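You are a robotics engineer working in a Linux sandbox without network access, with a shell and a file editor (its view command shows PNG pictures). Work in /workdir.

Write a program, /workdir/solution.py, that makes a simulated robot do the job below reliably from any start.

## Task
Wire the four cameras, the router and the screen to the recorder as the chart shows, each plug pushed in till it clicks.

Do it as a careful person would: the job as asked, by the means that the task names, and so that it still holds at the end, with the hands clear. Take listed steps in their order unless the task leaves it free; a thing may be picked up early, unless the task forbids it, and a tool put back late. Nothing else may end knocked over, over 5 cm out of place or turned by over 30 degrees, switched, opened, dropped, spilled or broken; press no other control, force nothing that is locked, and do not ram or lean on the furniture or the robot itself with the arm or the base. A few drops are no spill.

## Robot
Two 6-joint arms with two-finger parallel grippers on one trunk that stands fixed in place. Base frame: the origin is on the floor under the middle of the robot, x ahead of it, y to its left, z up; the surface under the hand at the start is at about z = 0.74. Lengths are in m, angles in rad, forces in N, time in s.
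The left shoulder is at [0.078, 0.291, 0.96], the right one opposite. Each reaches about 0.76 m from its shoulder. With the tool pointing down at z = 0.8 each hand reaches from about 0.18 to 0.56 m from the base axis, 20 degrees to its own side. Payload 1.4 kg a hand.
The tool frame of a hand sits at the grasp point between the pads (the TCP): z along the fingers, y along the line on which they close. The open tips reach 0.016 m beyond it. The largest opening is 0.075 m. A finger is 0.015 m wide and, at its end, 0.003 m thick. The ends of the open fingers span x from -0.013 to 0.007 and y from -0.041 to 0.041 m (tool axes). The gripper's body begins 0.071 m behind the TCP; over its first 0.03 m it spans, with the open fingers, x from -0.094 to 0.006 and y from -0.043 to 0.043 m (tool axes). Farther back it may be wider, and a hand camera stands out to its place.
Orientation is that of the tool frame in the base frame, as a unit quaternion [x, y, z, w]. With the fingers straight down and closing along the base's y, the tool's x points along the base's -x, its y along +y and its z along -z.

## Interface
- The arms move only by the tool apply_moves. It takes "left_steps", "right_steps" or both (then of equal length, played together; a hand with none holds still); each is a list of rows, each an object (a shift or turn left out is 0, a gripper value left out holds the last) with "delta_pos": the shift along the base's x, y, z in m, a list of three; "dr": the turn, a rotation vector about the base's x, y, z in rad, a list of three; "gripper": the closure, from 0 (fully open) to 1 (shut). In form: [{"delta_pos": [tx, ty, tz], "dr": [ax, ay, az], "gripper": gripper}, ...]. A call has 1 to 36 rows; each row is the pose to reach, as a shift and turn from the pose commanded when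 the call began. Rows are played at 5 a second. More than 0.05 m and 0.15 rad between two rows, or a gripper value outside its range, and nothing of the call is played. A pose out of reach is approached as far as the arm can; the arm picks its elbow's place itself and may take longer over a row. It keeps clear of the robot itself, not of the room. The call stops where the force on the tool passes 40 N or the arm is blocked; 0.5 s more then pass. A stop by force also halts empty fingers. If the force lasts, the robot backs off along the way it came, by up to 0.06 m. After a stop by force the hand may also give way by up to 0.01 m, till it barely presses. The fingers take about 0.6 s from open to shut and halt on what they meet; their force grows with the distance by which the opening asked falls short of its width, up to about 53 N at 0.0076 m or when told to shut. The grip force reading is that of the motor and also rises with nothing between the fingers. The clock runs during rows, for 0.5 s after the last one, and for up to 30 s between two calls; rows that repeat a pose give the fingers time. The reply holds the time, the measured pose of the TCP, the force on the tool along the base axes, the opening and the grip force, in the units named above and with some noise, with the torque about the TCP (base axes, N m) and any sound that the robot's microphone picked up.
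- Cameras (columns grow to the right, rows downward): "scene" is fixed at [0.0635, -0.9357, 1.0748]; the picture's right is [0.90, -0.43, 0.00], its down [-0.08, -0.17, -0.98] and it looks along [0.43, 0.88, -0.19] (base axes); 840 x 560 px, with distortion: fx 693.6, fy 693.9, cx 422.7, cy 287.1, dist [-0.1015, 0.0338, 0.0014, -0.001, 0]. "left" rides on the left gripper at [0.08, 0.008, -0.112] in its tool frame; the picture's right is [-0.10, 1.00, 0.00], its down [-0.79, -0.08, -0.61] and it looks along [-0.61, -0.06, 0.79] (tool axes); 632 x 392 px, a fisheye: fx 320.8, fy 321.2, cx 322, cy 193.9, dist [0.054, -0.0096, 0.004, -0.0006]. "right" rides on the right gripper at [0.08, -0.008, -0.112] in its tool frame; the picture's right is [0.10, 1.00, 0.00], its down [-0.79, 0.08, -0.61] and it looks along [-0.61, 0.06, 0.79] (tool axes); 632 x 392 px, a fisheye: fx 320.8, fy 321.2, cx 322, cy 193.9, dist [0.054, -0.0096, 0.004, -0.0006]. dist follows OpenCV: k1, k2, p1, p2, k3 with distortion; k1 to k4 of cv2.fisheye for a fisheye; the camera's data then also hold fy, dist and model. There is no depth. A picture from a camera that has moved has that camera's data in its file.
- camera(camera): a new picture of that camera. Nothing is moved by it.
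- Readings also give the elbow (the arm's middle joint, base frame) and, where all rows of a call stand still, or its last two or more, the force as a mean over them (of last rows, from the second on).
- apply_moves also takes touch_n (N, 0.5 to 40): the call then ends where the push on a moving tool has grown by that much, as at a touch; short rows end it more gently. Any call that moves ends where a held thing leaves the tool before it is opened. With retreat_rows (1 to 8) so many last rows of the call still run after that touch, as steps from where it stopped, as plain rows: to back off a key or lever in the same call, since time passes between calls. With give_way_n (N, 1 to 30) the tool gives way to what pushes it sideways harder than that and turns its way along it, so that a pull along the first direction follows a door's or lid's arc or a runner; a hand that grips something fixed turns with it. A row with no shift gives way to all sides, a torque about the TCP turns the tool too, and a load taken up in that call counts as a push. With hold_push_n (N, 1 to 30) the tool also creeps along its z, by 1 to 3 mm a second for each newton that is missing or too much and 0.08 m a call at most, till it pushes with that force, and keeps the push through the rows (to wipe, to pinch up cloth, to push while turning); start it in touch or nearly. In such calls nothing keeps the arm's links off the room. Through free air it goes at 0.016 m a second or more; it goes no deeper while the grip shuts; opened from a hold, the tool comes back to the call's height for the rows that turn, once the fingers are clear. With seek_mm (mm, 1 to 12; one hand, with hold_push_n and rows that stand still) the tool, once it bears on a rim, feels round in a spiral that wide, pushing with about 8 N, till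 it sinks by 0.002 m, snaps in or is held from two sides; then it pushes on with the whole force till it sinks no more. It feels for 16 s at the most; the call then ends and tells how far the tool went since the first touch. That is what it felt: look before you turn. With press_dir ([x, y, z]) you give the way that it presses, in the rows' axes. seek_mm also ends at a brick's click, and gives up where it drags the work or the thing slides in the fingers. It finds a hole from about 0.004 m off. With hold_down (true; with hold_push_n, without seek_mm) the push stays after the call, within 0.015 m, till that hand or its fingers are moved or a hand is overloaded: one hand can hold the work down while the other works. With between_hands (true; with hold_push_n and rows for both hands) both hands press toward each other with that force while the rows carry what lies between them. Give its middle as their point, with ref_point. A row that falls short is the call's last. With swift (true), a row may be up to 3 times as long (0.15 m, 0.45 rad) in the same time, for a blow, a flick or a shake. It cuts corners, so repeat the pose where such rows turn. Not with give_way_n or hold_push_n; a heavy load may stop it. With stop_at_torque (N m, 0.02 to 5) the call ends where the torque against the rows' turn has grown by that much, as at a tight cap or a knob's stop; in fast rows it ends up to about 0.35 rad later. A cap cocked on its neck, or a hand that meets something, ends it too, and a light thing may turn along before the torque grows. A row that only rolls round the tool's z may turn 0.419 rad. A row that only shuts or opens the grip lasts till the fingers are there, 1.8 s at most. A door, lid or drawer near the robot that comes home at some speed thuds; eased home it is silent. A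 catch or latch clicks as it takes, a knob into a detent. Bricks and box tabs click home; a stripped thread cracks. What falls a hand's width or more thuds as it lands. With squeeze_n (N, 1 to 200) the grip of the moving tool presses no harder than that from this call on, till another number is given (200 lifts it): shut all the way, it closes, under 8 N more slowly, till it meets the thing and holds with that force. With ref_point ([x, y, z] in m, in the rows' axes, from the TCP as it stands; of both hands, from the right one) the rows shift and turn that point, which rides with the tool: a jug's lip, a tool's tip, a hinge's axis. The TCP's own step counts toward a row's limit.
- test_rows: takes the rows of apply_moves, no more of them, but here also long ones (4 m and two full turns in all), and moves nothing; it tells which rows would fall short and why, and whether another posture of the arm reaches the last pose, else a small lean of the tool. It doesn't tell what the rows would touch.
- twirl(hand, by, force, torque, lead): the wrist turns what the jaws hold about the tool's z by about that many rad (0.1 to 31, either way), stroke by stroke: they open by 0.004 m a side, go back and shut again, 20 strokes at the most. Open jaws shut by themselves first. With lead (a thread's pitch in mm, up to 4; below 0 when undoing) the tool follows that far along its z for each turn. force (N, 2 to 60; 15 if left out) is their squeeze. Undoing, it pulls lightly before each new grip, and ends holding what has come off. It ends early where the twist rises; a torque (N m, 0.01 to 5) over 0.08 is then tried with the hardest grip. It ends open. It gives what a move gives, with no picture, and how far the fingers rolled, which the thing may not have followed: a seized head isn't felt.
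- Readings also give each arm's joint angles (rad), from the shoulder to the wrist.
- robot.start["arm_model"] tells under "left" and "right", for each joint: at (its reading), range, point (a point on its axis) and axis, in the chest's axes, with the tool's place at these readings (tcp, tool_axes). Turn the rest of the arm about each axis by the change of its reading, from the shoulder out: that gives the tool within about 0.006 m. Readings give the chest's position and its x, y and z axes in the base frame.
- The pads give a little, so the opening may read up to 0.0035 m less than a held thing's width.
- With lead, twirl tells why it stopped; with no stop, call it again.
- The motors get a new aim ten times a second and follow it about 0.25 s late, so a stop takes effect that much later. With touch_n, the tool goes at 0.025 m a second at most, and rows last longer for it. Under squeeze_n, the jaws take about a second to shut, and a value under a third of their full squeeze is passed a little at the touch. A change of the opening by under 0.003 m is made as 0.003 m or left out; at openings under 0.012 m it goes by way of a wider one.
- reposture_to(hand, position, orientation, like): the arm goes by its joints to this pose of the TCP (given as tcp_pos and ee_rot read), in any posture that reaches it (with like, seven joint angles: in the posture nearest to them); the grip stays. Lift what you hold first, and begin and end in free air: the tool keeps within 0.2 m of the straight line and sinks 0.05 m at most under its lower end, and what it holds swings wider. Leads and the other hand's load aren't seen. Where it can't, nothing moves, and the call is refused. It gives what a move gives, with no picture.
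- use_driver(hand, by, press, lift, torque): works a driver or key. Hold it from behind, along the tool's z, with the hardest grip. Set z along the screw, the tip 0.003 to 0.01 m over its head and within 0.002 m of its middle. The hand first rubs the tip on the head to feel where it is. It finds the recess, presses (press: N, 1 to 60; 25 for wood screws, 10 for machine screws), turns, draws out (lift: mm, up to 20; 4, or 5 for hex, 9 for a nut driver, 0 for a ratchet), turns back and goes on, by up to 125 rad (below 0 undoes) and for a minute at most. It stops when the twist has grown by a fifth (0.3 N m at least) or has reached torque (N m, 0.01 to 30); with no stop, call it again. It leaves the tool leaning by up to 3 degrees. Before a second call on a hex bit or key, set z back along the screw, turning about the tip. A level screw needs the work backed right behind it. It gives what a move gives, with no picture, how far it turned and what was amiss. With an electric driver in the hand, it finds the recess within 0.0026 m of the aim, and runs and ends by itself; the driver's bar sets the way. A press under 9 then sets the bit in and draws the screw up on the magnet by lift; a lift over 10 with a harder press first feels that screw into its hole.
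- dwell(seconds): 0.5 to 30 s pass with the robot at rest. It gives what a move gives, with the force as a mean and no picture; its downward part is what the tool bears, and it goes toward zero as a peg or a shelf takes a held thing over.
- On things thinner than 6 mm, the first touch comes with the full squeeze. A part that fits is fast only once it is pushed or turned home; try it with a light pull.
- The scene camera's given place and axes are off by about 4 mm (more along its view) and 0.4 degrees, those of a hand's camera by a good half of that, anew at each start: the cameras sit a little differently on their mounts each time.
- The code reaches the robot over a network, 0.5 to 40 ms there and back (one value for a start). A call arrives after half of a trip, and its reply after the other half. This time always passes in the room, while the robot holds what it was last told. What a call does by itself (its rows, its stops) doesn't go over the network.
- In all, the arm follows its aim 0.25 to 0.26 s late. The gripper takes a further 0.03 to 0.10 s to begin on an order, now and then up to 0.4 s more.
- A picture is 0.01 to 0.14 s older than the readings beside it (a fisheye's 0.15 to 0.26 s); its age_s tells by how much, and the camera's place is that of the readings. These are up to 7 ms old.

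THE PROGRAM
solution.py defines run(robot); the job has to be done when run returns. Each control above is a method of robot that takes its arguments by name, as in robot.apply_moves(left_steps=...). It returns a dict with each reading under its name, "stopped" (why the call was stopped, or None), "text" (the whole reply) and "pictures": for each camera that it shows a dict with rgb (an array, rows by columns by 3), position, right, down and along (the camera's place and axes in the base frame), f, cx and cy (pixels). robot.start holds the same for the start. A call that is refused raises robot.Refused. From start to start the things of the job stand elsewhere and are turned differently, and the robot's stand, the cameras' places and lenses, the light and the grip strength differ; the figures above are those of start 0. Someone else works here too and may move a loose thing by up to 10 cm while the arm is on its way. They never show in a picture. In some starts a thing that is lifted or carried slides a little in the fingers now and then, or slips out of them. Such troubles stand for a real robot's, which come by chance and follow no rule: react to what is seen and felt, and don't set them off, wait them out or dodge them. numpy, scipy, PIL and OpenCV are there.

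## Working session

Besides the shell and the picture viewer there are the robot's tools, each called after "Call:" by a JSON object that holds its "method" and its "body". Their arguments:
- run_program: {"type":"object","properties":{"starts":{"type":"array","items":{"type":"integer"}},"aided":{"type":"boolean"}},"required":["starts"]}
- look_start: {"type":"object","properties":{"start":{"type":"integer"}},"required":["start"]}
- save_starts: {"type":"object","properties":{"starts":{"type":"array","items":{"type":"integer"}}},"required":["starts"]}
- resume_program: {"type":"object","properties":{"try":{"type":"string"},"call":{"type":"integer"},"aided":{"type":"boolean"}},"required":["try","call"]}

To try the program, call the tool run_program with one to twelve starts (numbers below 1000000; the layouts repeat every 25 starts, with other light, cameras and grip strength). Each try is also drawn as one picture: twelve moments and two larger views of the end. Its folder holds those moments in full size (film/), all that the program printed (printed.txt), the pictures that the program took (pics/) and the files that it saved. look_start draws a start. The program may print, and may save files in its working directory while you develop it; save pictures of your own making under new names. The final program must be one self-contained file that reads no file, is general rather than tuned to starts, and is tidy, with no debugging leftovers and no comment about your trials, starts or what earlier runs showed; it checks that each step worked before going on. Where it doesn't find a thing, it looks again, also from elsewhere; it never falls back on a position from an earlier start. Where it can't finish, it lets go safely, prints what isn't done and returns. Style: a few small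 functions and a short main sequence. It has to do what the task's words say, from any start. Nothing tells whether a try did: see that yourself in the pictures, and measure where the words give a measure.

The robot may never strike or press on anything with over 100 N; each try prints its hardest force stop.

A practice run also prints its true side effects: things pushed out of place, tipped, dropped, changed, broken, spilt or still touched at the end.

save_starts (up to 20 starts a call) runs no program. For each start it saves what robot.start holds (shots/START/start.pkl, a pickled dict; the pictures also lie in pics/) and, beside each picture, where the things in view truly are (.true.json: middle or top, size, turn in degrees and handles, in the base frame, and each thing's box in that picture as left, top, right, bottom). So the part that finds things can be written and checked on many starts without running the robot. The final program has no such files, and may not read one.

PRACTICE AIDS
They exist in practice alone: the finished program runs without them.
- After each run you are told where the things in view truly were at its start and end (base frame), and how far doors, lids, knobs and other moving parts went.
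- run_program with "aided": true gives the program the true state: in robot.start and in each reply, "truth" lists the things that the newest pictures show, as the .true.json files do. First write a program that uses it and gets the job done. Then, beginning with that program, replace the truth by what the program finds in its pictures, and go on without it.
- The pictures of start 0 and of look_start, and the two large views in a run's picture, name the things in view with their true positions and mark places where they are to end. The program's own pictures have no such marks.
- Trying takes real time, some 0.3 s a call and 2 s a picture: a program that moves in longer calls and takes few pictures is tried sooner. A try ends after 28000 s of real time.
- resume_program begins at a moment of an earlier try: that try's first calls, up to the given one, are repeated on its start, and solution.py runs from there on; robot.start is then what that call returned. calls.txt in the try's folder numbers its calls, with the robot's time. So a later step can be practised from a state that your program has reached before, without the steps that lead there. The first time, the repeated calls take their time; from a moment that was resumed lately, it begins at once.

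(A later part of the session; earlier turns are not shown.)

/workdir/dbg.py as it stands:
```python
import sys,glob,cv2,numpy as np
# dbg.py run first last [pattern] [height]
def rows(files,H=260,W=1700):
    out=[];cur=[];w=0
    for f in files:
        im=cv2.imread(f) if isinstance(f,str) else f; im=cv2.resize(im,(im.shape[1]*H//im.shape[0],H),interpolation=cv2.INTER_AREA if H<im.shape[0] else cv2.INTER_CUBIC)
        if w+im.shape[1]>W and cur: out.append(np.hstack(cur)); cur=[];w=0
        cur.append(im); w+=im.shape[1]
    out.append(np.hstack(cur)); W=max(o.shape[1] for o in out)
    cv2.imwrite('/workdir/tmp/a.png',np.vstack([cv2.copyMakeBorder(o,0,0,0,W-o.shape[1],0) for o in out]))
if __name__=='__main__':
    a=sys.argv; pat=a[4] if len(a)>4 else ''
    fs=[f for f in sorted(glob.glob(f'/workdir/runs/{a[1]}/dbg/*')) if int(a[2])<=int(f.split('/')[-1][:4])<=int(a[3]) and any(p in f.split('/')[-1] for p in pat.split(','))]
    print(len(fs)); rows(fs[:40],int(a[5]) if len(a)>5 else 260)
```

```bash
cd /workdir && cp core.py solution.py && rm -rf src_055 && cp -r src src_055 && python3 -c "import solution; print(solution.run)" && sed -n 1955,2075p solution.py
```

```text
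<function run at 0x7f0efa051c60>
    leave_home(cell, held)


# ---------------------------------------------------------------- the job

PATIENCE = 5000  # seconds after which no more attempts are begun


def release(cell):
    """After a setback, lower and let go whatever is between the fingers."""
    arm = cell.busy
    if arm and arm.squeeze > 15:
        low = Pose((*arm.tool.p[:2], .04), arm.tool.R)
        if arm.opening > .001 and arm.tool.p[2] > .07 and cell.clearance(low, .03) > .005:
            arm.move(low, stride=.015)
        let_go(arm)


def attempt(cell, job):
    """Plug a loose end of the lead in, or at least lay it where it can be taken better."""
    held = take(cell, job, find_plug(cell, job))
    lift(cell, held)
    if held.grasp.trails and cell.anchors(job.colour):
        hoist(cell, held)
    elif not (held.grasp.direct and held.gripped() and plug_in(cell, held)):
        lay_down(cell, held)
    job.in_vain = ()


def succeeds(step, cell, job, *more):
    """Take a step of a job; tell whether it went without a setback."""
    try:
        step(cell, job, *more)
        return True
    except Setback as setback:
        print(f"{job.colour} lead to {job.socket}: {setback}")
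        release(cell)
        return False
    finally:
        job.attempts += 1


def bring_across(cell, job):
    """Move a lead from under the others to the side of its socket; each arm takes it half of the way."""
    side = np.sign(SOCKET_Y[job.socket])
    cell.astray.discard(job.colour)
    for arm in sorted(cell.arms, key=lambda arm: arm.sign == side):
        leg = replace(job, hand=arm)
        if not any(succeeds(haul, cell, leg, side) for _ in range(5)):
            return


def connect(cell, job):
    """Work at a socket for a few attempts; tell whether its plug is home without a lead having been moved."""
    undisturbed = True
    for _ in range(7):
        if job.socket in cell.filled or job.searches > 3 or max(arm.clock for arm in cell.arms) > PATIENCE:
            break
        undisturbed &= job.socket in cell.begun
        succeeds(press_again if job.socket in cell.begun else attempt, cell, job)
    return undisturbed and job.socket in cell.filled


def note_leads(cell):
    """Note about where the plugs of each lead lie, and which leads lie on the side away from their device."""
    for colour, (device, _) in CHART.items():
        plugs = [s.lying for view in cell.views for s in spot_plugs(view, colour) if s.quality > .62]
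        ends = [plug([(0, 0, 0), (-HALF_LEAD, 0, 0)]) for plug in plugs or [Pose((-.25, 0, 0))]]
        cell.last_seen[colour], middle = np.median(ends, axis=0) @ (1, 1j, 0)
        if middle.imag * SOCKET_Y[device] < 0:
            cell.astray.add(colour)


def surely_home(cell, job):
    """Whether the plug was heard to click and is not seen to stand out, or else is plainly seen fully in."""
    home, clicked = job.plug_at(job.shape.nose), cell.pops_at_click.get(job.socket) == cell.pops
    near = [view for view in cell.views if len(view.marks) > 3 and abs(view.pose.p[1] - home.p[1]) < .2]
    if not near or any(map(job.seen_empty, near)):
        return False
    plug, found = fit_plug(near, job.colour, home, (.003, .0005, .0005, .02, .02, .02), (3, 2, 2))
    return home.p[0] - plug.p[0] < (.0025 if clicked else .001) if found > .4 else clicked


def check_seats(cell, jobs):
    """Look along the row of devices; a plug that is not seen to be fully in has to be pressed again."""
    cell.views = []
    for y in (.39, .28, .17, .06, -.06, -.17, -.28, -.39):
        cell.look_from(cell.arms[y < 0], tool_pose((-.13, y, .13), 0, .5))
    doubtful = {job.socket for job in jobs if job.socket in cell.filled and not surely_home(cell, job)}
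    cell.filled -= doubtful
    cell.begun |= doubtful


def wire(cell):
    """Wire lead after lead; then check the plugs and make up for what is missing."""
    jobs = [Job(colour, socket) for colour in ORDER for socket in CHART[colour]]
    for job in jobs:
        if job.colour in cell.astray:
            bring_across(cell, job)
        connect(cell, job)
    for _ in range(8):
        check_seats(cell, jobs)
        if all([connect(cell, job) for job in jobs]):
            break


def run(robot):
    cell = Cell(robot)
    for arm in cell.arms:
        arm.move(parked(arm))
    if all(find_devices(cell, arm) for arm in cell.arms):
        note_leads(cell)
        wire(cell)
        cell.park()
    for socket in sorted(set(SOCKET_Y) - cell.filled):
        print(f"not done: no plug is home in {socket}")
```

Call:
{"method": "run_program", "body": {"starts": [249,251,252,253,256,257,258,260,263,265,267,270]}}

```text
start 249: the program ran to its end; ended at 1470 s after 975 calls; force stops 0; side effects: none; picture: runs/055_start249/film.png
truly, at the start (base frame, m): blue lead middle [0.248, 0.137, 0.743]; blue plug middle [0.176, 0.005, 0.746], turned 159.0 degrees; blue plug middle [0.213, -0.009, 0.746], turned 159.0 degrees; yellow lead middle [0.304, -0.293, 0.743]; yellow plug middle [0.284, -0.144, 0.746], turned 0.0 degrees; yellow plug middle [0.324, -0.144, 0.746], turned 0.0 degrees; green lead middle [0.221, -0.36, 0.743]; green plug middle [0.213, -0.209, 0.746], turned -5.0 degrees; green plug middle [0.253, -0.212, 0.746], turned -5.0 degrees; red lead middle [0.334, 0.198, 0.744]; red plug middle [0.286, 0.056, 0.746], turned 171.0 degrees; red plug middle [0.323, 0.046, 0.746], turned 171.0 degrees; white lead middle [0.363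, 0.189, 0.745]; white plug middle [0.383, 0.047, 0.746], turned -161.0 degrees; white plug middle [0.414, 0.043, 0.746], turned -166.0 degrees; black lead middle [0.373, -0.311, 0.743]
truly, at the end (base frame, m): blue lead middle [0.305, 0.084, 0.767]; blue plug middle [0.436, -0.021, 0.785], turned -89.0 degrees; blue plug middle [0.436, 0.199, 0.785], turned -88.0 degrees; yellow lead middle [0.349, 0.097, 0.778]; yellow plug middle [0.436, -0.066, 0.785], turned 88.0 degrees; yellow plug middle [0.436, 0.274, 0.785], turned -88.0 degrees; green lead middle [0.326, -0.292, 0.764]; green plug middle [0.436, -0.114, 0.785], turned -89.0 degrees; green plug middle [0.436, -0.474, 0.785], turned -92.0 degrees; red lead middle [0.303, -0.267, 0.764]; red plug middle [0.436, -0.4, 0.785], turned -90.0 degrees; red plug middle [0.436, -0.159, 0.785], turned -91.0 degrees; white lead middle [0.291, 0.071, 0.757]; white plug middle [0.436, 0.025, 0.785], turned -91.0 degrees; white plug middle [0.435, 0.111, 0.785], turned -88.0 degrees; black lead middle [0.297, -0.244, 0.757]

start 251: the program ran to its end; ended at 1078 s after 720 calls; force stops 0; side effects: none; picture: runs/055_start251/film.png
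truly, at the start (base frame, m): blue lead middle [0.255, 0.177, 0.743]; blue plug middle [0.262, 0.026, 0.746], turned -170.0 degrees; blue plug middle [0.301, 0.033, 0.746], turned -170.0 degrees; yellow lead middle [0.291, -0.381, 0.743]; yellow plug middle [0.328, -0.235, 0.746], turned -20.0 degrees; yellow plug middle [0.345, -0.244, 0.746], turned -13.0 degrees; green lead middle [0.378, -0.262, 0.748]; green plug middle [0.292, -0.142, 0.746], turned 28.0 degrees; green plug middle [0.327, -0.122, 0.746], turned 30.0 degrees; red lead middle [0.34, 0.11, 0.743]; red plug middle [0.325, -0.04, 0.746], turned -178.0 degrees; red plug middle [0.365, -0.039, 0.746], turned -178.0 degrees; white lead middle [0.446, 0.135, 0.743]; white plug middle [0.429, -0.01, 0.746], turned 172.0 degrees; white plug middle [0.468, -0.016, 0.746], turned 172.0 degrees; black lead middle [0.399, -0.277, 0.743]
truly, at the end (base frame, m): blue lead middle [0.353, 0.093, 0.757]; blue plug middle [0.486, -0.02, 0.785], turned -92.0 degrees; blue plug middle [0.486, 0.2, 0.785], turned -91.0 degrees; yellow lead middle [0.371, 0.105, 0.766]; yellow plug middle [0.486, 0.274, 0.785], turned -89.0 degrees; yellow plug middle [0.486, -0.067, 0.785], turned -91.0 degrees; green lead middle [0.399, -0.306, 0.773]; green plug middle [0.486, -0.114, 0.785], turned 91.0 degrees; green plug middle [0.486, -0.475, 0.785], turned -91.0 degrees; red lead middle [0.35, -0.284, 0.765]; red plug middle [0.486, -0.4, 0.785], turned -91.0 degrees; red plug middle [0.486, -0.159, 0.785], turned -90.0 degrees; white lead middle [0.424, 0.14, 0.774]; white plug middle [0.486, 0.025, 0.785], turned -91.0 degrees; white plug middle [0.486, 0.111, 0.785], turned -89.0 degrees; black lead middle [0.347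, -0.228, 0.761]
yellow lead to YARD: the fingers did not close on the lead alone

start 252: the program ran to its end; ended at 1719 s after 1122 calls; force stops 0; side effects: none; picture: runs/055_start252/film.png
truly, at the start (base frame, m): blue lead middle [0.224, 0.17, 0.743]; blue plug middle [0.188, 0.023, 0.746], turned 174.0 degrees; blue plug middle [0.228, 0.019, 0.746], turned 174.0 degrees; yellow lead middle [0.261, -0.312, 0.744]; yellow plug middle [0.29, -0.163, 0.746], turned -19.0 degrees; yellow plug middle [0.322, -0.177, 0.746], turned -13.0 degrees; green lead middle [0.227, -0.254, 0.743]; green plug middle [0.203, -0.104, 0.746], turned 2.0 degrees; green plug middle [0.243, -0.106, 0.746], turned -4.0 degrees; red lead middle [0.291, 0.183, 0.743]; red plug middle [0.28, 0.033, 0.746], turned -177.0 degrees; red plug middle [0.32, 0.035, 0.746], turned -177.0 degrees; white lead middle [0.364, 0.238, 0.743]; white plug middle [0.361, 0.087, 0.746], turned -174.0 degrees; white plug middle [0.401, 0.091, 0.746], turned -174.0 degrees; black lead middle [0.344, -0.177, 0.743]
truly, at the end (base frame, m): blue lead middle [0.377, 0.084, 0.783]; blue plug middle [0.436, 0.029, 0.785], turned -90.0 degrees; blue plug middle [0.436, 0.249, 0.785], turned -88.0 degrees; yellow lead middle [0.322, 0.145, 0.765]; yellow plug middle [0.436, 0.324, 0.785], turned -88.0 degrees; yellow plug middle [0.436, -0.017, 0.785], turned -91.0 degrees; green lead middle [0.327, -0.243, 0.762]; green plug middle [0.436, -0.063, 0.785], turned -89.0 degrees; green plug middle [0.436, -0.425, 0.785], turned -91.0 degrees; red lead middle [0.303, -0.219, 0.762]; red plug middle [0.435, -0.349, 0.785], turned -92.0 degrees; red plug middle [0.436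, -0.109, 0.785], turned -91.0 degrees; white lead middle [0.294, 0.097, 0.757]; white plug middle [0.436, 0.075, 0.785], turned -90.0 degrees; white plug middle [0.436, 0.162, 0.785], turned -90.0 degrees; black lead middle [0.386, -0.265, 0.761]

start 253: the program ran to its end; ended at 1265 s after 844 calls; force stops 1, the hardest at 40 N; side effects: none; picture: runs/055_start253/film.png
truly, at the start (base frame, m): blue lead middle [0.34, 0.044, 0.743]; blue plug middle [0.285, -0.097, 0.746], turned 166.0 degrees; blue plug middle [0.324, -0.106, 0.746], turned 166.0 degrees; yellow lead middle [0.404, -0.393, 0.743]; yellow plug middle [0.384, -0.244, 0.746], turned 0.0 degrees; yellow plug middle [0.424, -0.244, 0.746], turned 0.0 degrees; green lead middle [0.305, -0.455, 0.743]; green plug middle [0.296, -0.305, 0.746], turned -4.0 degrees; green plug middle [0.336, -0.308, 0.746], turned -4.0 degrees; red lead middle [0.408, 0.02, 0.744]; red plug middle [0.369, -0.125, 0.746], turned 173.0 degrees; red plug middle [0.409, -0.132, 0.746], turned 174.0 degrees; white lead middle [0.457, 0.052, 0.744]; white plug middle [0.484, -0.094, 0.746], turned -165.0 degrees; white plug middle [0.514, -0.089, 0.746], turned -165.0 degrees; black lead middle [0.5, -0.463, 0.743]
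truly, at the end (base frame, m): blue lead middle [0.398, -0.012, 0.759]; blue plug middle [0.532, -0.121, 0.784], turned -90.0 degrees; blue plug middle [0.536, 0.099, 0.785], turned -89.0 degrees; yellow lead middle [0.446, 0.004, 0.771]; yellow plug middle [0.536, -0.167, 0.785], turned -91.0 degrees; yellow plug middle [0.536, 0.174, 0.785], turned -89.0 degrees; green lead middle [0.434, -0.385, 0.764]; green plug middle [0.536, -0.213, 0.785], turned -90.0 degrees; green plug middle [0.536, -0.575, 0.785], turned -92.0 degrees; red lead middle [0.401, -0.377, 0.762]; red plug middle [0.536, -0.5, 0.785], turned -91.0 degrees; red plug middle [0.536, -0.259, 0.785], turned -90.0 degrees; white lead middle [0.394, -0.009, 0.757]; white plug middle [0.536, -0.075, 0.785], turned -91.0 degrees; white plug middle [0.536, 0.012, 0.785], turned -90.0 degrees; black lead middle [0.392, -0.336, 0.757]
blue lead to 1: the hand is caught
blue lead to 1: the plug may be standing in its socket
yellow lead to YARD: the plug is not where it was seen

start 256: the program ran to its end; ended at 1071 s after 703 calls; force stops 0; side effects: none; picture: runs/055_start256/film.png
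truly, at the start (base frame, m): blue lead middle [0.287, 0.057, 0.743]; blue plug middle [0.293, -0.094, 0.746], turned -170.0 degrees; blue plug middle [0.333, -0.087, 0.746], turned -170.0 degrees; yellow lead middle [0.404, -0.393, 0.743]; yellow plug middle [0.384, -0.244, 0.746], turned 0.0 degrees; yellow plug middle [0.424, -0.244, 0.746], turned 0.0 degrees; green lead middle [0.288, -0.384, 0.743]; green plug middle [0.272, -0.234, 0.746], turned -2.0 degrees; green plug middle [0.312, -0.235, 0.746], turned -2.0 degrees; red lead middle [0.377, -0.017, 0.743]; red plug middle [0.338, -0.162, 0.746], turned 172.0 degrees; red plug middle [0.378, -0.168, 0.746], turned 172.0 degrees; white lead middle [0.492, 0.022, 0.743]; white plug middle [0.445, -0.117, 0.746], turned 160.0 degrees; white plug middle [0.483, -0.131, 0.746], turned 160.0 degrees; black lead middle [0.504, -0.398, 0.743]
truly, at the end (base frame, m): blue lead middle [0.401, -0.023, 0.762]; blue plug middle [0.536, -0.121, 0.785], turned -90.0 degrees; blue plug middle [0.536, 0.099, 0.785], turned -88.0 degrees; yellow lead middle [0.432, 0.005, 0.771]; yellow plug middle [0.536, -0.167, 0.785], turned -90.0 degrees; yellow plug middle [0.536, 0.174, 0.785], turned -89.0 degrees; green lead middle [0.425, -0.393, 0.763]; green plug middle [0.536, -0.214, 0.785], turned -89.0 degrees; green plug middle [0.536, -0.575, 0.785], turned -92.0 degrees; red lead middle [0.4, -0.379, 0.761]; red plug middle [0.536, -0.5, 0.785], turned -91.0 degrees; red plug middle [0.536, -0.259, 0.785], turned -90.0 degrees; white lead middle [0.392, -0.04, 0.759]; white plug middle [0.536, -0.075, 0.785], turned -90.0 degrees; white plug middle [0.536, 0.011, 0.785], turned -89.0 degrees; black lead middle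 [0.399, -0.318, 0.758]

start 257: the program ran to its end; ended at 1057 s after 708 calls; force stops 0; side effects: none; picture: runs/055_start257/film.png
truly, at the start (base frame, m): blue lead middle [0.332, 0.253, 0.744]; blue plug middle [0.327, 0.102, 0.746], turned -174.0 degrees; blue plug middle [0.367, 0.106, 0.746], turned -175.0 degrees; yellow lead middle [0.393, -0.218, 0.743]; yellow plug middle [0.385, -0.067, 0.746], turned 0.0 degrees; yellow plug middle [0.425, -0.072, 0.746], turned -5.0 degrees; green lead middle [0.319, -0.292, 0.743]; green plug middle [0.283, -0.145, 0.746], turned 6.0 degrees; green plug middle [0.323, -0.141, 0.746], turned 6.0 degrees; red lead middle [0.363, 0.154, 0.743]; red plug middle [0.349, 0.004, 0.746], turned -178.0 degrees; red plug middle [0.389, 0.005, 0.746], turned -178.0 degrees; white lead middle [0.48, 0.171, 0.743]; white plug middle [0.462, 0.021, 0.746], turned -179.0 degrees; white plug middle [0.502, 0.021, 0.746], turned -179.0 degrees; black lead middle [0.465, -0.247, 0.743]
truly, at the end (base frame, m): blue lead middle [0.399, 0.138, 0.76]; blue plug middle [0.536, 0.029, 0.785], turned -91.0 degrees; blue plug middle [0.536, 0.249, 0.785], turned -89.0 degrees; yellow lead middle [0.429, 0.142, 0.779]; yellow plug middle [0.536, -0.017, 0.785], turned 89.0 degrees; yellow plug middle [0.535, 0.324, 0.785], turned -87.0 degrees; green lead middle [0.426, -0.244, 0.764]; green plug middle [0.536, -0.064, 0.785], turned -89.0 degrees; green plug middle [0.536, -0.425, 0.785], turned -91.0 degrees; red lead middle [0.402, -0.223, 0.764]; red plug middle [0.536, -0.35, 0.785], turned -91.0 degrees; red plug middle [0.536, -0.109, 0.785], turned -90.0 degrees; white lead middle [0.392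, 0.1, 0.76]; white plug middle [0.536, 0.075, 0.785], turned -91.0 degrees; white plug middle [0.536, 0.161, 0.785], turned -88.0 degrees; black lead middle [0.391, -0.198, 0.757]
blue lead to GATE: another cord runs over the plug

start 258: the program ran to its end; ended at 1065 s after 701 calls; force stops 0; side effects: none; picture: runs/055_start258/film.png
truly, at the start (base frame, m): blue lead middle [0.295, 0.03, 0.743]; blue plug middle [0.26, -0.117, 0.746], turned 174.0 degrees; blue plug middle [0.3, -0.121, 0.746], turned 174.0 degrees; yellow lead middle [0.359, -0.434, 0.743]; yellow plug middle [0.34, -0.285, 0.746], turned 0.0 degrees; yellow plug middle [0.38, -0.285, 0.746], turned 0.0 degrees; green lead middle [0.22, -0.376, 0.743]; green plug middle [0.255, -0.229, 0.746], turned -21.0 degrees; green plug middle [0.293, -0.244, 0.746], turned -21.0 degrees; red lead middle [0.395, 0.134, 0.743]; red plug middle [0.338, -0.006, 0.746], turned 165.0 degrees; red plug middle [0.376, -0.016, 0.746], turned 165.0 degrees; white lead middle [0.462, 0.035, 0.744]; white plug middle [0.419, -0.102, 0.746], turned 158.0 degrees; white plug middle [0.456, -0.117, 0.746], turned 158.0 degrees; black lead middle [0.409, -0.358, 0.743]
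truly, at the end (base frame, m): blue lead middle [0.35, 0.034, 0.76]; blue plug middle [0.486, -0.071, 0.785], turned -91.0 degrees; blue plug middle [0.486, 0.149, 0.785], turned -89.0 degrees; yellow lead middle [0.38, 0.05, 0.772]; yellow plug middle [0.486, -0.117, 0.785], turned -90.0 degrees; yellow plug middle [0.486, 0.224, 0.785], turned -89.0 degrees; green lead middle [0.374, -0.343, 0.764]; green plug middle [0.486, -0.164, 0.785], turned -89.0 degrees; green plug middle [0.485, -0.524, 0.785], turned -93.0 degrees; red lead middle [0.379, -0.319, 0.775]; red plug middle [0.486, -0.45, 0.785], turned -91.0 degrees; red plug middle [0.486, -0.209, 0.785], turned -90.0 degrees; white lead middle [0.421, 0.086, 0.764]; white plug middle [0.486, -0.025, 0.785], turned -91.0 degrees; white plug middle [0.486, 0.061, 0.785], turned -89.0 degrees; black lead middle [0.345, -0.325, 0.756]

start 260: the program ran to its end; ended at 1090 s after 735 calls; force stops 0; side effects: none; picture: runs/055_start260/film.png
truly, at the start (base frame, m): blue lead middle [0.288, 0.261, 0.743]; blue plug middle [0.266, 0.111, 0.746], turned 179.0 degrees; blue plug middle [0.306, 0.111, 0.746], turned 179.0 degrees; yellow lead middle [0.354, -0.243, 0.743]; yellow plug middle [0.334, -0.094, 0.746], turned 0.0 degrees; yellow plug middle [0.374, -0.094, 0.746], turned 0.0 degrees; green lead middle [0.288, -0.229, 0.743]; green plug middle [0.26, -0.081, 0.746], turned 3.0 degrees; green plug middle [0.3, -0.079, 0.746], turned 3.0 degrees; red lead middle [0.36, 0.263, 0.744]; red plug middle [0.341, 0.113, 0.746], turned -180.0 degrees; red plug middle [0.381, 0.114, 0.746], turned -179.0 degrees; white lead middle [0.378, 0.14, 0.743]; white plug middle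 [0.36, -0.01, 0.746], turned -179.0 degrees; white plug middle [0.4, -0.009, 0.746], turned -179.0 degrees; black lead middle [0.444, -0.242, 0.743]
truly, at the end (base frame, m): blue lead middle [0.352, 0.117, 0.761]; blue plug middle [0.486, 0.029, 0.785], turned -90.0 degrees; blue plug middle [0.486, 0.249, 0.785], turned -88.0 degrees; yellow lead middle [0.381, 0.145, 0.773]; yellow plug middle [0.486, -0.018, 0.785], turned -88.0 degrees; yellow plug middle [0.486, 0.324, 0.785], turned -88.0 degrees; green lead middle [0.377, -0.244, 0.762]; green plug middle [0.486, -0.063, 0.785], turned -89.0 degrees; green plug middle [0.486, -0.425, 0.785], turned -92.0 degrees; red lead middle [0.351, -0.228, 0.762]; red plug middle [0.486, -0.35, 0.785], turned -91.0 degrees; red plug middle [0.486, -0.109, 0.785], turned -90.0 degrees; white lead middle [0.344, 0.122, 0.76]; white plug middle [0.486, 0.075, 0.785], turned -91.0 degrees; white plug middle [0.486, 0.161, 0.785], turned -89.0 degrees; black lead middle [0.342, -0.191, 0.757]
red lead to JETTY: the fingers did not close on the lead alone

start 263: the program ran to its end; ended at 1299 s after 842 calls; force stops 0; side effects: none; picture: runs/055_start263/film.png
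truly, at the start (base frame, m): blue lead middle [0.36, 0.2, 0.743]; blue plug middle [0.295, 0.063, 0.746], turned 157.0 degrees; blue plug middle [0.329, 0.054, 0.747], turned 159.0 degrees; yellow lead middle [0.398, -0.251, 0.746]; yellow plug middle [0.385, -0.104, 0.746], turned -5.0 degrees; yellow plug middle [0.418, -0.101, 0.746], turned -4.0 degrees; green lead middle [0.392, -0.267, 0.745]; green plug middle [0.303, -0.148, 0.746], turned 26.0 degrees; green plug middle [0.336, -0.125, 0.747], turned 29.0 degrees; red lead middle [0.375, 0.14, 0.745]; red plug middle [0.378, -0.008, 0.746], turned -176.0 degrees; red plug middle [0.416, -0.007, 0.746], turned -172.0 degrees; white lead middle [0.501, 0.217, 0.743]; white plug middle [0.466, 0.075, 0.746], turned 165.0 degrees; white plug middle [0.505, 0.064, 0.746], turned 165.0 degrees; black lead middle [0.437, -0.243, 0.746]
truly, at the end (base frame, m): blue lead middle [0.4, 0.134, 0.76]; blue plug middle [0.536, 0.029, 0.785], turned -91.0 degrees; blue plug middle [0.536, 0.249, 0.785], turned -88.0 degrees; yellow lead middle [0.464, 0.113, 0.775]; yellow plug middle [0.536, -0.017, 0.785], turned -90.0 degrees; yellow plug middle [0.536, 0.324, 0.785], turned 91.0 degrees; green lead middle [0.433, -0.241, 0.763]; green plug middle [0.536, -0.064, 0.785], turned -88.0 degrees; green plug middle [0.536, -0.424, 0.785], turned -92.0 degrees; red lead middle [0.402, -0.221, 0.761]; red plug middle [0.536, -0.35, 0.785], turned -91.0 degrees; red plug middle [0.536, -0.109, 0.785], turned -90.0 degrees; white lead middle [0.394, 0.095, 0.757]; white plug middle [0.536, 0.075, 0.785], turned -90.0 degrees; white plug middle [0.536, 0.161, 0.785], turned -90.0 degrees; black lead middle [0.471,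 -0.116, 0.771]
yellow lead to YARD: the lead could not be lifted
yellow lead to YARD: the lead could not be lifted
yellow lead to YARD: the lead could not be lifted
yellow lead to YARD: the fingers did not close on the lead alone
yellow lead to YARD: the lead could not be lifted

start 265: the program ran to its end; ended at 995 s after 665 calls; force stops 0; side effects: none; picture: runs/055_start265/film.png
truly, at the start (base frame, m): blue lead middle [0.345, 0.082, 0.743]; blue plug middle [0.278, -0.048, 0.746], turned 152.0 degrees; blue plug middle [0.313, -0.067, 0.746], turned 152.0 degrees; yellow lead middle [0.404, -0.294, 0.744]; yellow plug middle [0.384, -0.145, 0.746], turned 0.0 degrees; yellow plug middle [0.424, -0.144, 0.746], turned 0.0 degrees; green lead middle [0.359, -0.37, 0.744]; green plug middle [0.29, -0.232, 0.746], turned 22.0 degrees; green plug middle [0.324, -0.228, 0.746], turned 19.0 degrees; red lead middle [0.427, 0.201, 0.743]; red plug middle [0.387, 0.056, 0.746], turned 171.0 degrees; red plug middle [0.425, 0.05, 0.747], turned 173.0 degrees; white lead middle [0.459, 0.095, 0.744]; white plug middle [0.441, -0.053, 0.746], turned 178.0 degrees; white plug middle [0.481, -0.055, 0.746], turned 178.0 degrees; black lead middle [0.495, -0.323, 0.743]
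truly, at the end (base frame, m): blue lead middle [0.402, 0.072, 0.761]; blue plug middle [0.536, -0.021, 0.785], turned -91.0 degrees; blue plug middle [0.535, 0.199, 0.785], turned -88.0 degrees; yellow lead middle [0.441, 0.104, 0.771]; yellow plug middle [0.536, 0.274, 0.785], turned 91.0 degrees; yellow plug middle [0.536, -0.067, 0.785], turned 88.0 degrees; green lead middle [0.432, -0.292, 0.765]; green plug middle [0.536, -0.114, 0.785], turned -89.0 degrees; green plug middle [0.536, -0.475, 0.785], turned -92.0 degrees; red lead middle [0.4, -0.279, 0.764]; red plug middle [0.536, -0.4, 0.785], turned -90.0 degrees; red plug middle [0.536, -0.159, 0.785], turned -90.0 degrees; white lead middle [0.408, 0.1, 0.758]; white plug middle [0.536, 0.025, 0.785], turned -91.0 degrees; white plug middle [0.536, 0.111, 0.785], turned -89.0 degrees; black lead middle [0.392, -0.246, 0.757]

start 267: the program ran to its end; ended at 1591 s after 1034 calls; force stops 1, the hardest at 40 N; side effects: none; picture: runs/055_start267/film.png
truly, at the start (base frame, m): blue lead middle [0.326, 0.126, 0.744]; blue plug middle [0.264, -0.018, 0.746], turned 156.0 degrees; blue plug middle [0.288, -0.011, 0.746], turned 155.0 degrees; yellow lead middle [0.354, -0.325, 0.743]; yellow plug middle [0.334, -0.176, 0.746], turned 0.0 degrees; yellow plug middle [0.374, -0.176, 0.746], turned 0.0 degrees; green lead middle [0.276, -0.332, 0.743]; green plug middle [0.255, -0.183, 0.746], turned 0.0 degrees; green plug middle [0.295, -0.183, 0.746], turned 0.0 degrees; red lead middle [0.356, 0.142, 0.745]; red plug middle [0.345, -0.011, 0.746], turned 177.0 degrees; red plug middle [0.38, -0.003, 0.746], turned 178.0 degrees; white lead middle [0.44, 0.135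, 0.743]; white plug middle [0.424, -0.011, 0.746], turned 174.0 degrees; white plug middle [0.464, -0.015, 0.746], turned 174.0 degrees; black lead middle [0.447, -0.355, 0.743]
truly, at the end (base frame, m): blue lead middle [0.417, 0.007, 0.777]; blue plug middle [0.486, -0.021, 0.785], turned -91.0 degrees; blue plug middle [0.486, 0.199, 0.785], turned -88.0 degrees; yellow lead middle [0.37, 0.101, 0.771]; yellow plug middle [0.486, -0.067, 0.785], turned 89.0 degrees; yellow plug middle [0.486, 0.274, 0.785], turned -88.0 degrees; green lead middle [0.379, -0.293, 0.757]; green plug middle [0.486, -0.113, 0.785], turned -89.0 degrees; green plug middle [0.486, -0.475, 0.785], turned -92.0 degrees; red lead middle [0.433, -0.219, 0.779]; red plug middle [0.486, -0.159, 0.785], turned 90.0 degrees; red plug middle [0.486, -0.4, 0.785], turned -91.0 degrees; white lead middle [0.351, 0.088, 0.755]; white plug middle [0.486, 0.024, 0.786], turned -88.0 degrees; white plug middle [0.486, 0.111, 0.785], turned -89.0 degrees; black lead middle [0.357, -0.271, 0.767]
red lead to JETTY: the plug could not be laid where it should
red lead to JETTY: the fingers did not close on the lead alone
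red lead to 4: a cord holds the plug back

start 270: the program ran to its end; ended at 1259 s after 815 calls; force stops 0; side effects: none; picture: runs/055_start270/film.png
truly, at the start (base frame, m): blue lead middle [0.215, 0.019, 0.743]; blue plug middle [0.211, -0.132, 0.746], turned -174.0 degrees; blue plug middle [0.251, -0.127, 0.746], turned -174.0 degrees; yellow lead middle [0.381, -0.397, 0.745]; yellow plug middle [0.341, -0.257, 0.746], turned 9.0 degrees; yellow plug middle [0.374, -0.244, 0.746], turned 1.0 degrees; green lead middle [0.293, -0.343, 0.743]; green plug middle [0.254, -0.195, 0.746], turned 8.0 degrees; green plug middle [0.295, -0.195, 0.746], turned 7.0 degrees; red lead middle [0.377, 0.032, 0.744]; red plug middle [0.333, -0.113, 0.746], turned 169.0 degrees; red plug middle [0.369, -0.118, 0.746], turned 178.0 degrees; white lead middle [0.424, 0.013, 0.744]; white plug middle [0.428, -0.138, 0.746], turned -176.0 degrees; white plug middle [0.464, -0.131, 0.746], turned -170.0 degrees; black lead middle [0.42, -0.453, 0.743]
truly, at the end (base frame, m): blue lead middle [0.349, -0.011, 0.76]; blue plug middle [0.486, -0.121, 0.785], turned -91.0 degrees; blue plug middle [0.486, 0.099, 0.785], turned -89.0 degrees; yellow lead middle [0.399, -0.001, 0.774]; yellow plug middle [0.486, 0.174, 0.785], turned -89.0 degrees; yellow plug middle [0.486, -0.167, 0.785], turned -90.0 degrees; green lead middle [0.385, -0.391, 0.758]; green plug middle [0.486, -0.213, 0.785], turned -89.0 degrees; green plug middle [0.486, -0.575, 0.785], turned -92.0 degrees; red lead middle [0.442, -0.328, 0.785]; red plug middle [0.485, -0.259, 0.784], turned -90.0 degrees; red plug middle [0.486, -0.5, 0.785], turned -92.0 degrees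; white lead middle [0.354, 0.006, 0.761]; white plug middle [0.486, -0.075, 0.785], turned -91.0 degrees; white plug middle [0.485, 0.011, 0.785], turned -88.0 degrees; black lead middle [0.341, -0.345, 0.76]
yellow lead to YARD: the fingers did not close on the lead alone
```

```bash
cd /workdir; cat seat.py; cat pv.py; ls runs/055_start253 runs/055_start253/pics | head -30; ls runs/055_start253/pics | wc -l; head -c 600 runs/055_start253/calls.txt; grep -n -i "stop\|click" runs/055_start253/calls.txt | cut -c1-220 | head -40
```

```text
# seat.py run: standoff (mm) of every plug from the last 8 hand pictures; montage of the black plugs
from dev import *
from dbg import rows
import glob,json
from PIL import Image
def mount(side):
    s=1 if side=='left' else -1
    R=np.array([[-.1*s,1,0],[-.79,-.08*s,-.61],[-.61,-.06*s,.79]]).T
    return Pose((.08,.008*s,-.112),turn(turn_vector(R)))
def placed(f,tool):
    p=json.load(open(f[:-4]+'.json')); p['rgb']=np.array(Image.open(f).convert('RGB')); m=mount(f.split('_')[-1][:-4])
    v=View(p,tool*m,m,.075); E=v.pose; step=np.zeros(6); prior=np.diag(np.array([.008]*3+[.03]*3)**-2.)
    for reach,grain,noise in (((19,19),1,1),((10,10),.5,.5),((2,2),.25,.15)):
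        P,px=match_marks(v,reach,grain)
        if len(P)<2: return v
        step,_=robust_fit(lambda s:(v.pixels(P,E.nudged(s))-px).ravel()/noise,step,prior); v.pose=E.nudged(step)
    v.marks=P; return v
ims=[]
for d in sorted(d for a in sys.argv[2:] or [''] for d in glob.glob(f'runs/{sys.argv[1]}_*{a}')):
    F=sorted(glob.glob(d+'/pics/*.png'),key=lambda f:int(os.path.basename(f).split('_')[0]))
    Y=np.array([json.load(open(f[:-4]+'.json'))['position'][1] for f in F])
    k=max([k for k in range(len(F)-7) if all(abs(np.diff(Y[k:k+8])+.11)<.04)] or [len(F)-8]); F=F[k:k+8]
    V=[placed(f,tool_pose((-.13,y,.13),0,.5)) for f,y in zip(F,(.39,.28,.17,.06,-.06,-.17,-.28,-.39))]
    out=[]
    for c in CHART:
        for so in CHART[c]:
            j=Job(c,so); home=j.plug_at(j.shape.nose); near=[v for v in V if len(v.marks)>3 and abs(v.pose.p[1]-home.p[1])<.2]
            if not near: out.append(so+' ?'); continue
            p,fo=fit_plug(near,c,home,(.003,.0005,.0005,.02,.02,.02),(3,2,2)); out.append(f'{so[:3]} {1000*(home.p[0]-p.p[0]):.1f}'+(f'({fo:.2f})' if fo<.4 else ''))
    print(d[-3:],' '.join(out))
    v=V[5]; c=v.pixels(np.array([-.015,-.16,.045])).astype(int); im=np.pad(v.rgb,((200,200),(200,200),(0,0)))[c[1]+130:c[1]+270,c[0]+60:c[0]+340][::-1,::-1,::-1]
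    im=cv2.resize((255*(im/255.)**.6).astype(np.uint8),None,fx=1.5,fy=1.5,interpolation=cv2.INTER_CUBIC); cv2.putText(im,d[-3:],(3,16),0,.6,(0,255,0),2); ims.append(im)
rows(ims,210)
# pv.py 038/206 t0 t1 [step] : hand pictures of a self-contained run between two times
from dev import *
from dbg import rows
import glob,json
d='runs/'+sys.argv[1].replace('/','_start'); t0,t1=map(float,sys.argv[2:4]); step=int(sys.argv[4]) if len(sys.argv)>4 else 1
C=[l.split() for l in open(d+'/calls.txt') if l[0].isdigit()]
T=[float(c[1]) for c in C if c[3]=='camera']
F=sorted(glob.glob(d+'/pics/*.png'),key=lambda f:int(os.path.basename(f).split('_')[0]))[3:]
print(len(T),len(F))
ims=[]
for t,f in [(t,f) for t,f in zip(T,F) if t0<=t<=t1][::step]:
    im=cv2.imread(f)[::-1,::-1].copy(); p=json.load(open(f[:-4]+'.json'))['position']
    cv2.putText(im,f'{t:.0f} {os.path.basename(f)[:-4]} {p[0]:.2f} {p[1]:.2f} {p[2]:.2f}',(3,24),0,.9,(0,255,0),2); ims.append(im)
rows(ims,int(os.environ.get('H',230)))
runs/055_start253:
calls.txt
film
film.png
pics
printed.txt
solution.py

runs/055_start253/pics:
000_left.json
000_left.png
000_right.json
000_right.png
000_scene.json
000_scene.png
005_left.json
005_left.png
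008_left.json
008_left.png
010_left.json
010_left.png
013_left.json
013_left.png
017_right.json
017_right.png
020_right.json
020_right.png
022_right.json
022_right.png
025_right.json
518
1 3.6 s apply_moves
2 5.7 s apply_moves
3 8.6 s apply_moves
4 8.6 s camera
5 13.0 s apply_moves
6 13.0 s camera
7 15.8 s apply_moves
8 15.8 s camera
9 18.9 s apply_moves
10 18.9 s camera
11 22.4 s apply_moves
12 25.0 s apply_moves
13 25.0 s camera
14 30.1 s apply_moves
15 30.1 s camera
16 33.1 s apply_moves
17 33.2 s camera
18 35.7 s apply_moves
19 35.7 s camera
20 38.5 s apply_moves
21 46.6 s apply_moves
22 46.6 s camera
23 51.3 s apply_moves
24 51.3 s camera
25 56.0 s apply_moves
26 56.0 s camera
27 58.8 s apply_moves
28 60.1 s apply_moves
29 61.5 s apply_moves
30 63.2 s apply_moves
31 64.9 
```

```bash
cd /workdir && grep -n "^def \|^class " solution.py | sed -n '95,175p'; sed -n '1725,1957p' solution.py
```

```text
1613:def let_go(arm):
1618:def lay_down(cell, held):
1631:def hoist(cell, held):
1656:def find_middle(cell, job):
1672:def dangling(arm, yaw, places):
1680:def open_spot(cell, job, arms, margin):
1689:def landing(cell, job, side):
1701:def take_middle(cell, job):
1710:def haul(cell, job, side):
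1734:def end_on(helper, roll, back=0.):
1739:def meeting_place(cell, held, helper):
1753:def hold_nose(helper, plug, roll):
1766:def grip_anew(held, plug):
1779:def regrip(cell, held):
1810:def inspect(cell, held):
1826:def feed(held, offset, depth, force):
1835:def feel_front(held, aside):
1845:def line_up(held, offset):
1857:def enter(held, offset):
1864:def square_up(held):
1873:def rocked(held, plug, angle):
1881:def press_home(cell, held):
1898:def draw_out(held):
1911:def leave_home(cell, held):
1920:def plug_in(cell, held):
1940:def press_again(cell, job):
1963:def release(cell):
1973:def attempt(cell, job):
1984:def succeeds(step, cell, job, *more):
1997:def bring_across(cell, job):
2007:def connect(cell, job):
2018:def note_leads(cell):
2028:def surely_home(cell, job):
2038:def check_seats(cell, jobs):
2048:def wire(cell):
2061:def run(robot):
    let_go(arm)
    cell.last_seen[job.colour] = plugs


# ---------------------------------------------------------------- taking a plug anew, with the other hand's help

LOOSE = .036  # an opening in which a plug can be turned


def end_on(helper, roll, back=0.):
    """The helper's tool in the frame of a plug whose nose it holds; without roll it holds the narrow sides."""
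    return Pose(R=turn([roll * helper.sign, 0, 0])) * tool_pose((.032 + back, 0, 0), np.pi, np.pi / 2)


def meeting_place(cell, held, helper):
    """A pose for the plug, near where it lay, in which both hands reach it with room to spare; or None."""
    arm = held.arm
    across = turn([0, 0, helper.sign * np.pi / 2]) @ turn([0, -.4, 0])
    plugs = [arm.model.bench().inverse() * Pose((x, arm.sign * y, .87), across)
             for x in (.31, .35, .39) for y in (-.1, -.05, 0, .05, .1, .15)]
    grips = [(arm, held.grip), (arm, grip_on())]
    grips += [(helper, end_on(helper, roll, back)) for roll in (0, np.pi / 2) for back in (0, .06)]
    for plug in sorted(plugs, key=lambda plug: abs(plug.spot - held.taken_from.spot) + 2 * excess(-.19, plug.p[0])):
        if all(cell.clearance(plug * grip, LOOSE) > .02 and hand.leeway(plug * grip) > .2 for hand, grip in grips):
            return plug
    return None


def hold_nose(helper, plug, roll):
    """Let the helper take the nose of a plug in this pose; tell whether it has it."""
    far, near, round_tip, goal = (plug * end_on(helper, roll, back) for back in (.06, .03, .005, 0))
    if not helper.travel(far, near, opening=LOOSE):
        return False
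    helper.look()
    helper.creep(round_tip, near.p - round_tip.p)
    helper.set_fingers(.02)
    helper.move(goal, free=False)
    helper.set_fingers(0)
    return helper.opening > .002


def grip_anew(held, plug):
    """Shut the fingers on a plug that the helper holds in about this pose."""
    arm = held.arm
    view = arm.look()
    camera = arm.model.camera()
    seen, plainness = see_held([view], held.job.colour, camera.inverse() * plug, .008)
    goal = Pose(camera(seen.p) if plainness > .3 else plug.p, plug.R) * grip_on()
    arm.creep(goal, -.008 * goal.R[:, 2])
    arm.set_fingers(0)
    held.grasp = Grasp(arm, LOOSE)
    held.sits_at(grip_on().inverse())


def regrip(cell, held):
    """Have the other hand hold the plug and roll it flat, to take it better; tell whether that was done."""
    arm, helper = held.arm, cell.arms[held.arm.sign > 0]
    place = nose_is_free(held.grip) and meeting_place(cell, held, helper)
    if not (place and carry(cell, held, place * held.grip)):
        return False
    held.check()
    arm.look()
    plug = arm.tool * held.grip.inverse()
    try:
        if not hold_nose(helper, plug, np.pi / 2 if held.lies_flat() or held.on_edge() else np.pi / 4):
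            return False
        arm.set_fingers(LOOSE)
        arm.move(plug * grip_on())
        likely = 0 if helper.opening > 2 * held.shape.nose_top + .001 else np.pi / 2
        for roll in (likely, np.pi / 2 - likely, likely, np.pi / 4):
            arm.set_fingers(LOOSE)
            helper.move(plug * end_on(helper, roll))
            grip_anew(held, plug)
            if held.lies_flat():
                return True
        held.check()
        return False
    finally:
        helper.set_fingers(.026)
        helper.move(helper.tool * Pose((0, 0, -.06)))
        helper.park()


# ---------------------------------------------------------------- plugging in

def inspect(cell, held):
    """See the plug against two patches of the table; tell whether it sits well in the fingers."""
    if not held.lies_flat():
        return False
    arm, held.views = held.arm, []
    (x, y, _), yaw = arm.tool.p, tool_yaw(arm.tool)
    for z, tilt, swing in ((.085, .3, 0), (.1, .4, .25)):
        heading = yaw - np.copysign(swing, yaw)
        pose = tool_pose((min(x, -.05 - .12 * np.cos(heading)), y, z), heading, tilt)
        if not carry(cell, held, arm.aloft(pose)):
            carry(cell, held, arm.aloft(Pose(pose.p, arm.tool.R)))
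        held.check()
        held.views.append(arm.look())
    return held.measure() and can_plug_in(cell, arm, held.grip, held.job, -.001)


def feed(held, offset, depth, force):
    """Bring the nose straight forward to this depth, or lightly against what it meets on the way."""
    arm, error = held.arm, held.nose_error
    goals = [arm.tool.shifted(*(x, *offset) - error) for x in np.linspace(error[0], depth, 10)[1:]]
    aims = [arm.aim + arm.angles(goal) - arm.model.q for goal in goals]
    arm.play(aims + [aims[-1] + share * force * arm.strain(held.nose) for share in (.5, 1, 1)])
    held.check()


def feel_front(held, aside):
    """Touch the device beside the socket, to learn how far the nose stands out; tell whether it was felt."""
    feed(held, (aside, 0), .008, 2)
    held.arm.look()
    depth = held.depth
    if abs(depth) < .01:
        held.move_on(-depth)
    return abs(depth) < .01


def line_up(held, offset):
    """Bring the nose to just before the socket's mouth; tell whether it is there and the plug sits as it did."""
    for _ in range(4):
        held.arm.creep(held.tool_at(-.004, *offset), (-.016, 0, 0))
        held.check()
        if np.linalg.norm(held.slip(held.arm.look())) > .0013:
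            return False
        if all(abs(held.nose_error[1:] - offset) < (.0006, .001)):
            break
    return all(abs(held.nose_error[1:] - offset) < .003)


def enter(held, offset):
    """Feed the nose in; if too high, it slides down the front into the socket.  Tell whether it may be in."""
    feed(held, offset, .01, 2)
    depth, _, height = held.nose_error
    return depth > .001 and -.004 < height < .006


def square_up(held):
    """With the nose in the socket, take the plug to lie on the line from its rear face to the socket's middle."""
    held.check()
    held.in_camera = held.in_camera.shifted(*held.slip(held.arm.look()))
    pitch = held.nose_error[2] / (2 * held.shape.half[0] + held.shape.nose)
    held.in_camera = tipped(held.in_camera, held.shape, .7 * pitch)
    return abs(pitch) < .15


def rocked(held, plug, angle):
    """Poses of the tool that rock the plug once about its nose, up and down and a little from side to side."""
    nose = Pose((held.shape.half[0] + held.shape.nose, 0, 0))
    phases = np.linspace(0, 2 * np.pi, 11 if angle else 5)[1:]
    turns = [Pose(R=turn([0, angle * np.sin(phase), angle / 2 * np.sin(2 * phase)])) for phase in phases]
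    return [plug * nose * rock * nose.inverse() * held.grip for rock in turns]


def press_home(cell, held):
    """Push ever harder till the plug clicks or goes no deeper; tell whether it is home."""
    arm, clicks, force = held.arm, held.arm.clicks, 2
    pushes = (6, 0), (10, 0), (13, 0), (16, 0), (16, .03), (19, .03), (22, .04), (24, .02)
    for harder, rock in pushes:
        if arm.clicks > clicks or not square_up(held):
            break
        force = harder * arm.push(rocked(held, held.job.plug_at(held.depth + .002), rock), held.nose, force, harder)
        if not force or (force >= 10 and held.depth < .001):
            break
    arm.push([arm.tool] * 5, held.nose, force, 0)
    if arm.clicks > clicks and held.depth > .005:
        cell.pops_at_click[held.job.socket] = cell.pops
        return True
    return force == pushes[-1][0] and held.depth > held.shape.nose - .003


def draw_out(held):
    """Draw the nose straight back from the socket."""
    for force in (0, -4):
        depths = np.linspace(max(held.depth, -.014), -.014, 6)
        held.arm.push([held.tool_at(depth) for depth in depths], held.nose, 0, force)
        if held.depth < -.003:
            break
    held.arm.push([held.arm.tool] * 3, held.nose, 0, 0)
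    held.check()
    if held.depth > -.003:
        raise Setback("the plug sticks in the socket")


def leave_home(cell, held):
    """Let go of a plug that is home, and see that it stays."""
    let_go(held.arm)
    cell.begun.discard(held.job.socket)
    if held.job.seen_empty(held.arm.look()):
        raise Setback("the plug came out again")
    cell.filled.add(held.job.socket)


def plug_in(cell, held):
    """Carry the plug to its socket, push it home and let go; tell whether that was done."""
    socket = held.job.socket
    aside = -np.copysign(.009, SOCKET_Y[socket])
    for offset in ((0, .001), (0, .0025), (0, -.0005)):
        if not (inspect(cell, held) or (regrip(cell, held) and inspect(cell, held))):
            return False
        if not carry(cell, held, held.tool_at(-.028, aside), held.tool_at(-.012, aside)):
            continue
        held.arm.look()
        if feel_front(held, aside) and line_up(held, offset):
            cell.begun.add(socket)
            if enter(held, offset) and press_home(cell, held):
                leave_home(cell, held)
                return True
        draw_out(held)
        cell.begun.discard(socket)
    return False


def press_again(cell, job):
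    """Grip a plug that stands in its socket and push it straight home."""
    grasp = Grasp(arm_for(cell, job), .034)
    arm, plug = grasp.arm, job.plug_at(job.shape.nose - .002)
    if not cell.travel(arm, grasp.tool(plug, .025), opening=grasp.opening):
        raise Setback("the way to the socket is barred")
    arm.look()
    arm.creep(grasp.tool(plug, -.001), (0, 0, .01))
    arm.set_fingers(0)
    held = Held(job, grasp, plug, grasp.grip.inverse())
    if not held.gripped():
        cell.begun.discard(job.socket)
        raise Setback("no plug stands in the socket")
    for first, last in pairwise((0, 8, 14, 18, 21, 0)):
        arm.push([arm.tool] * 5, held.nose, first, last)
    leave_home(cell, held)
```

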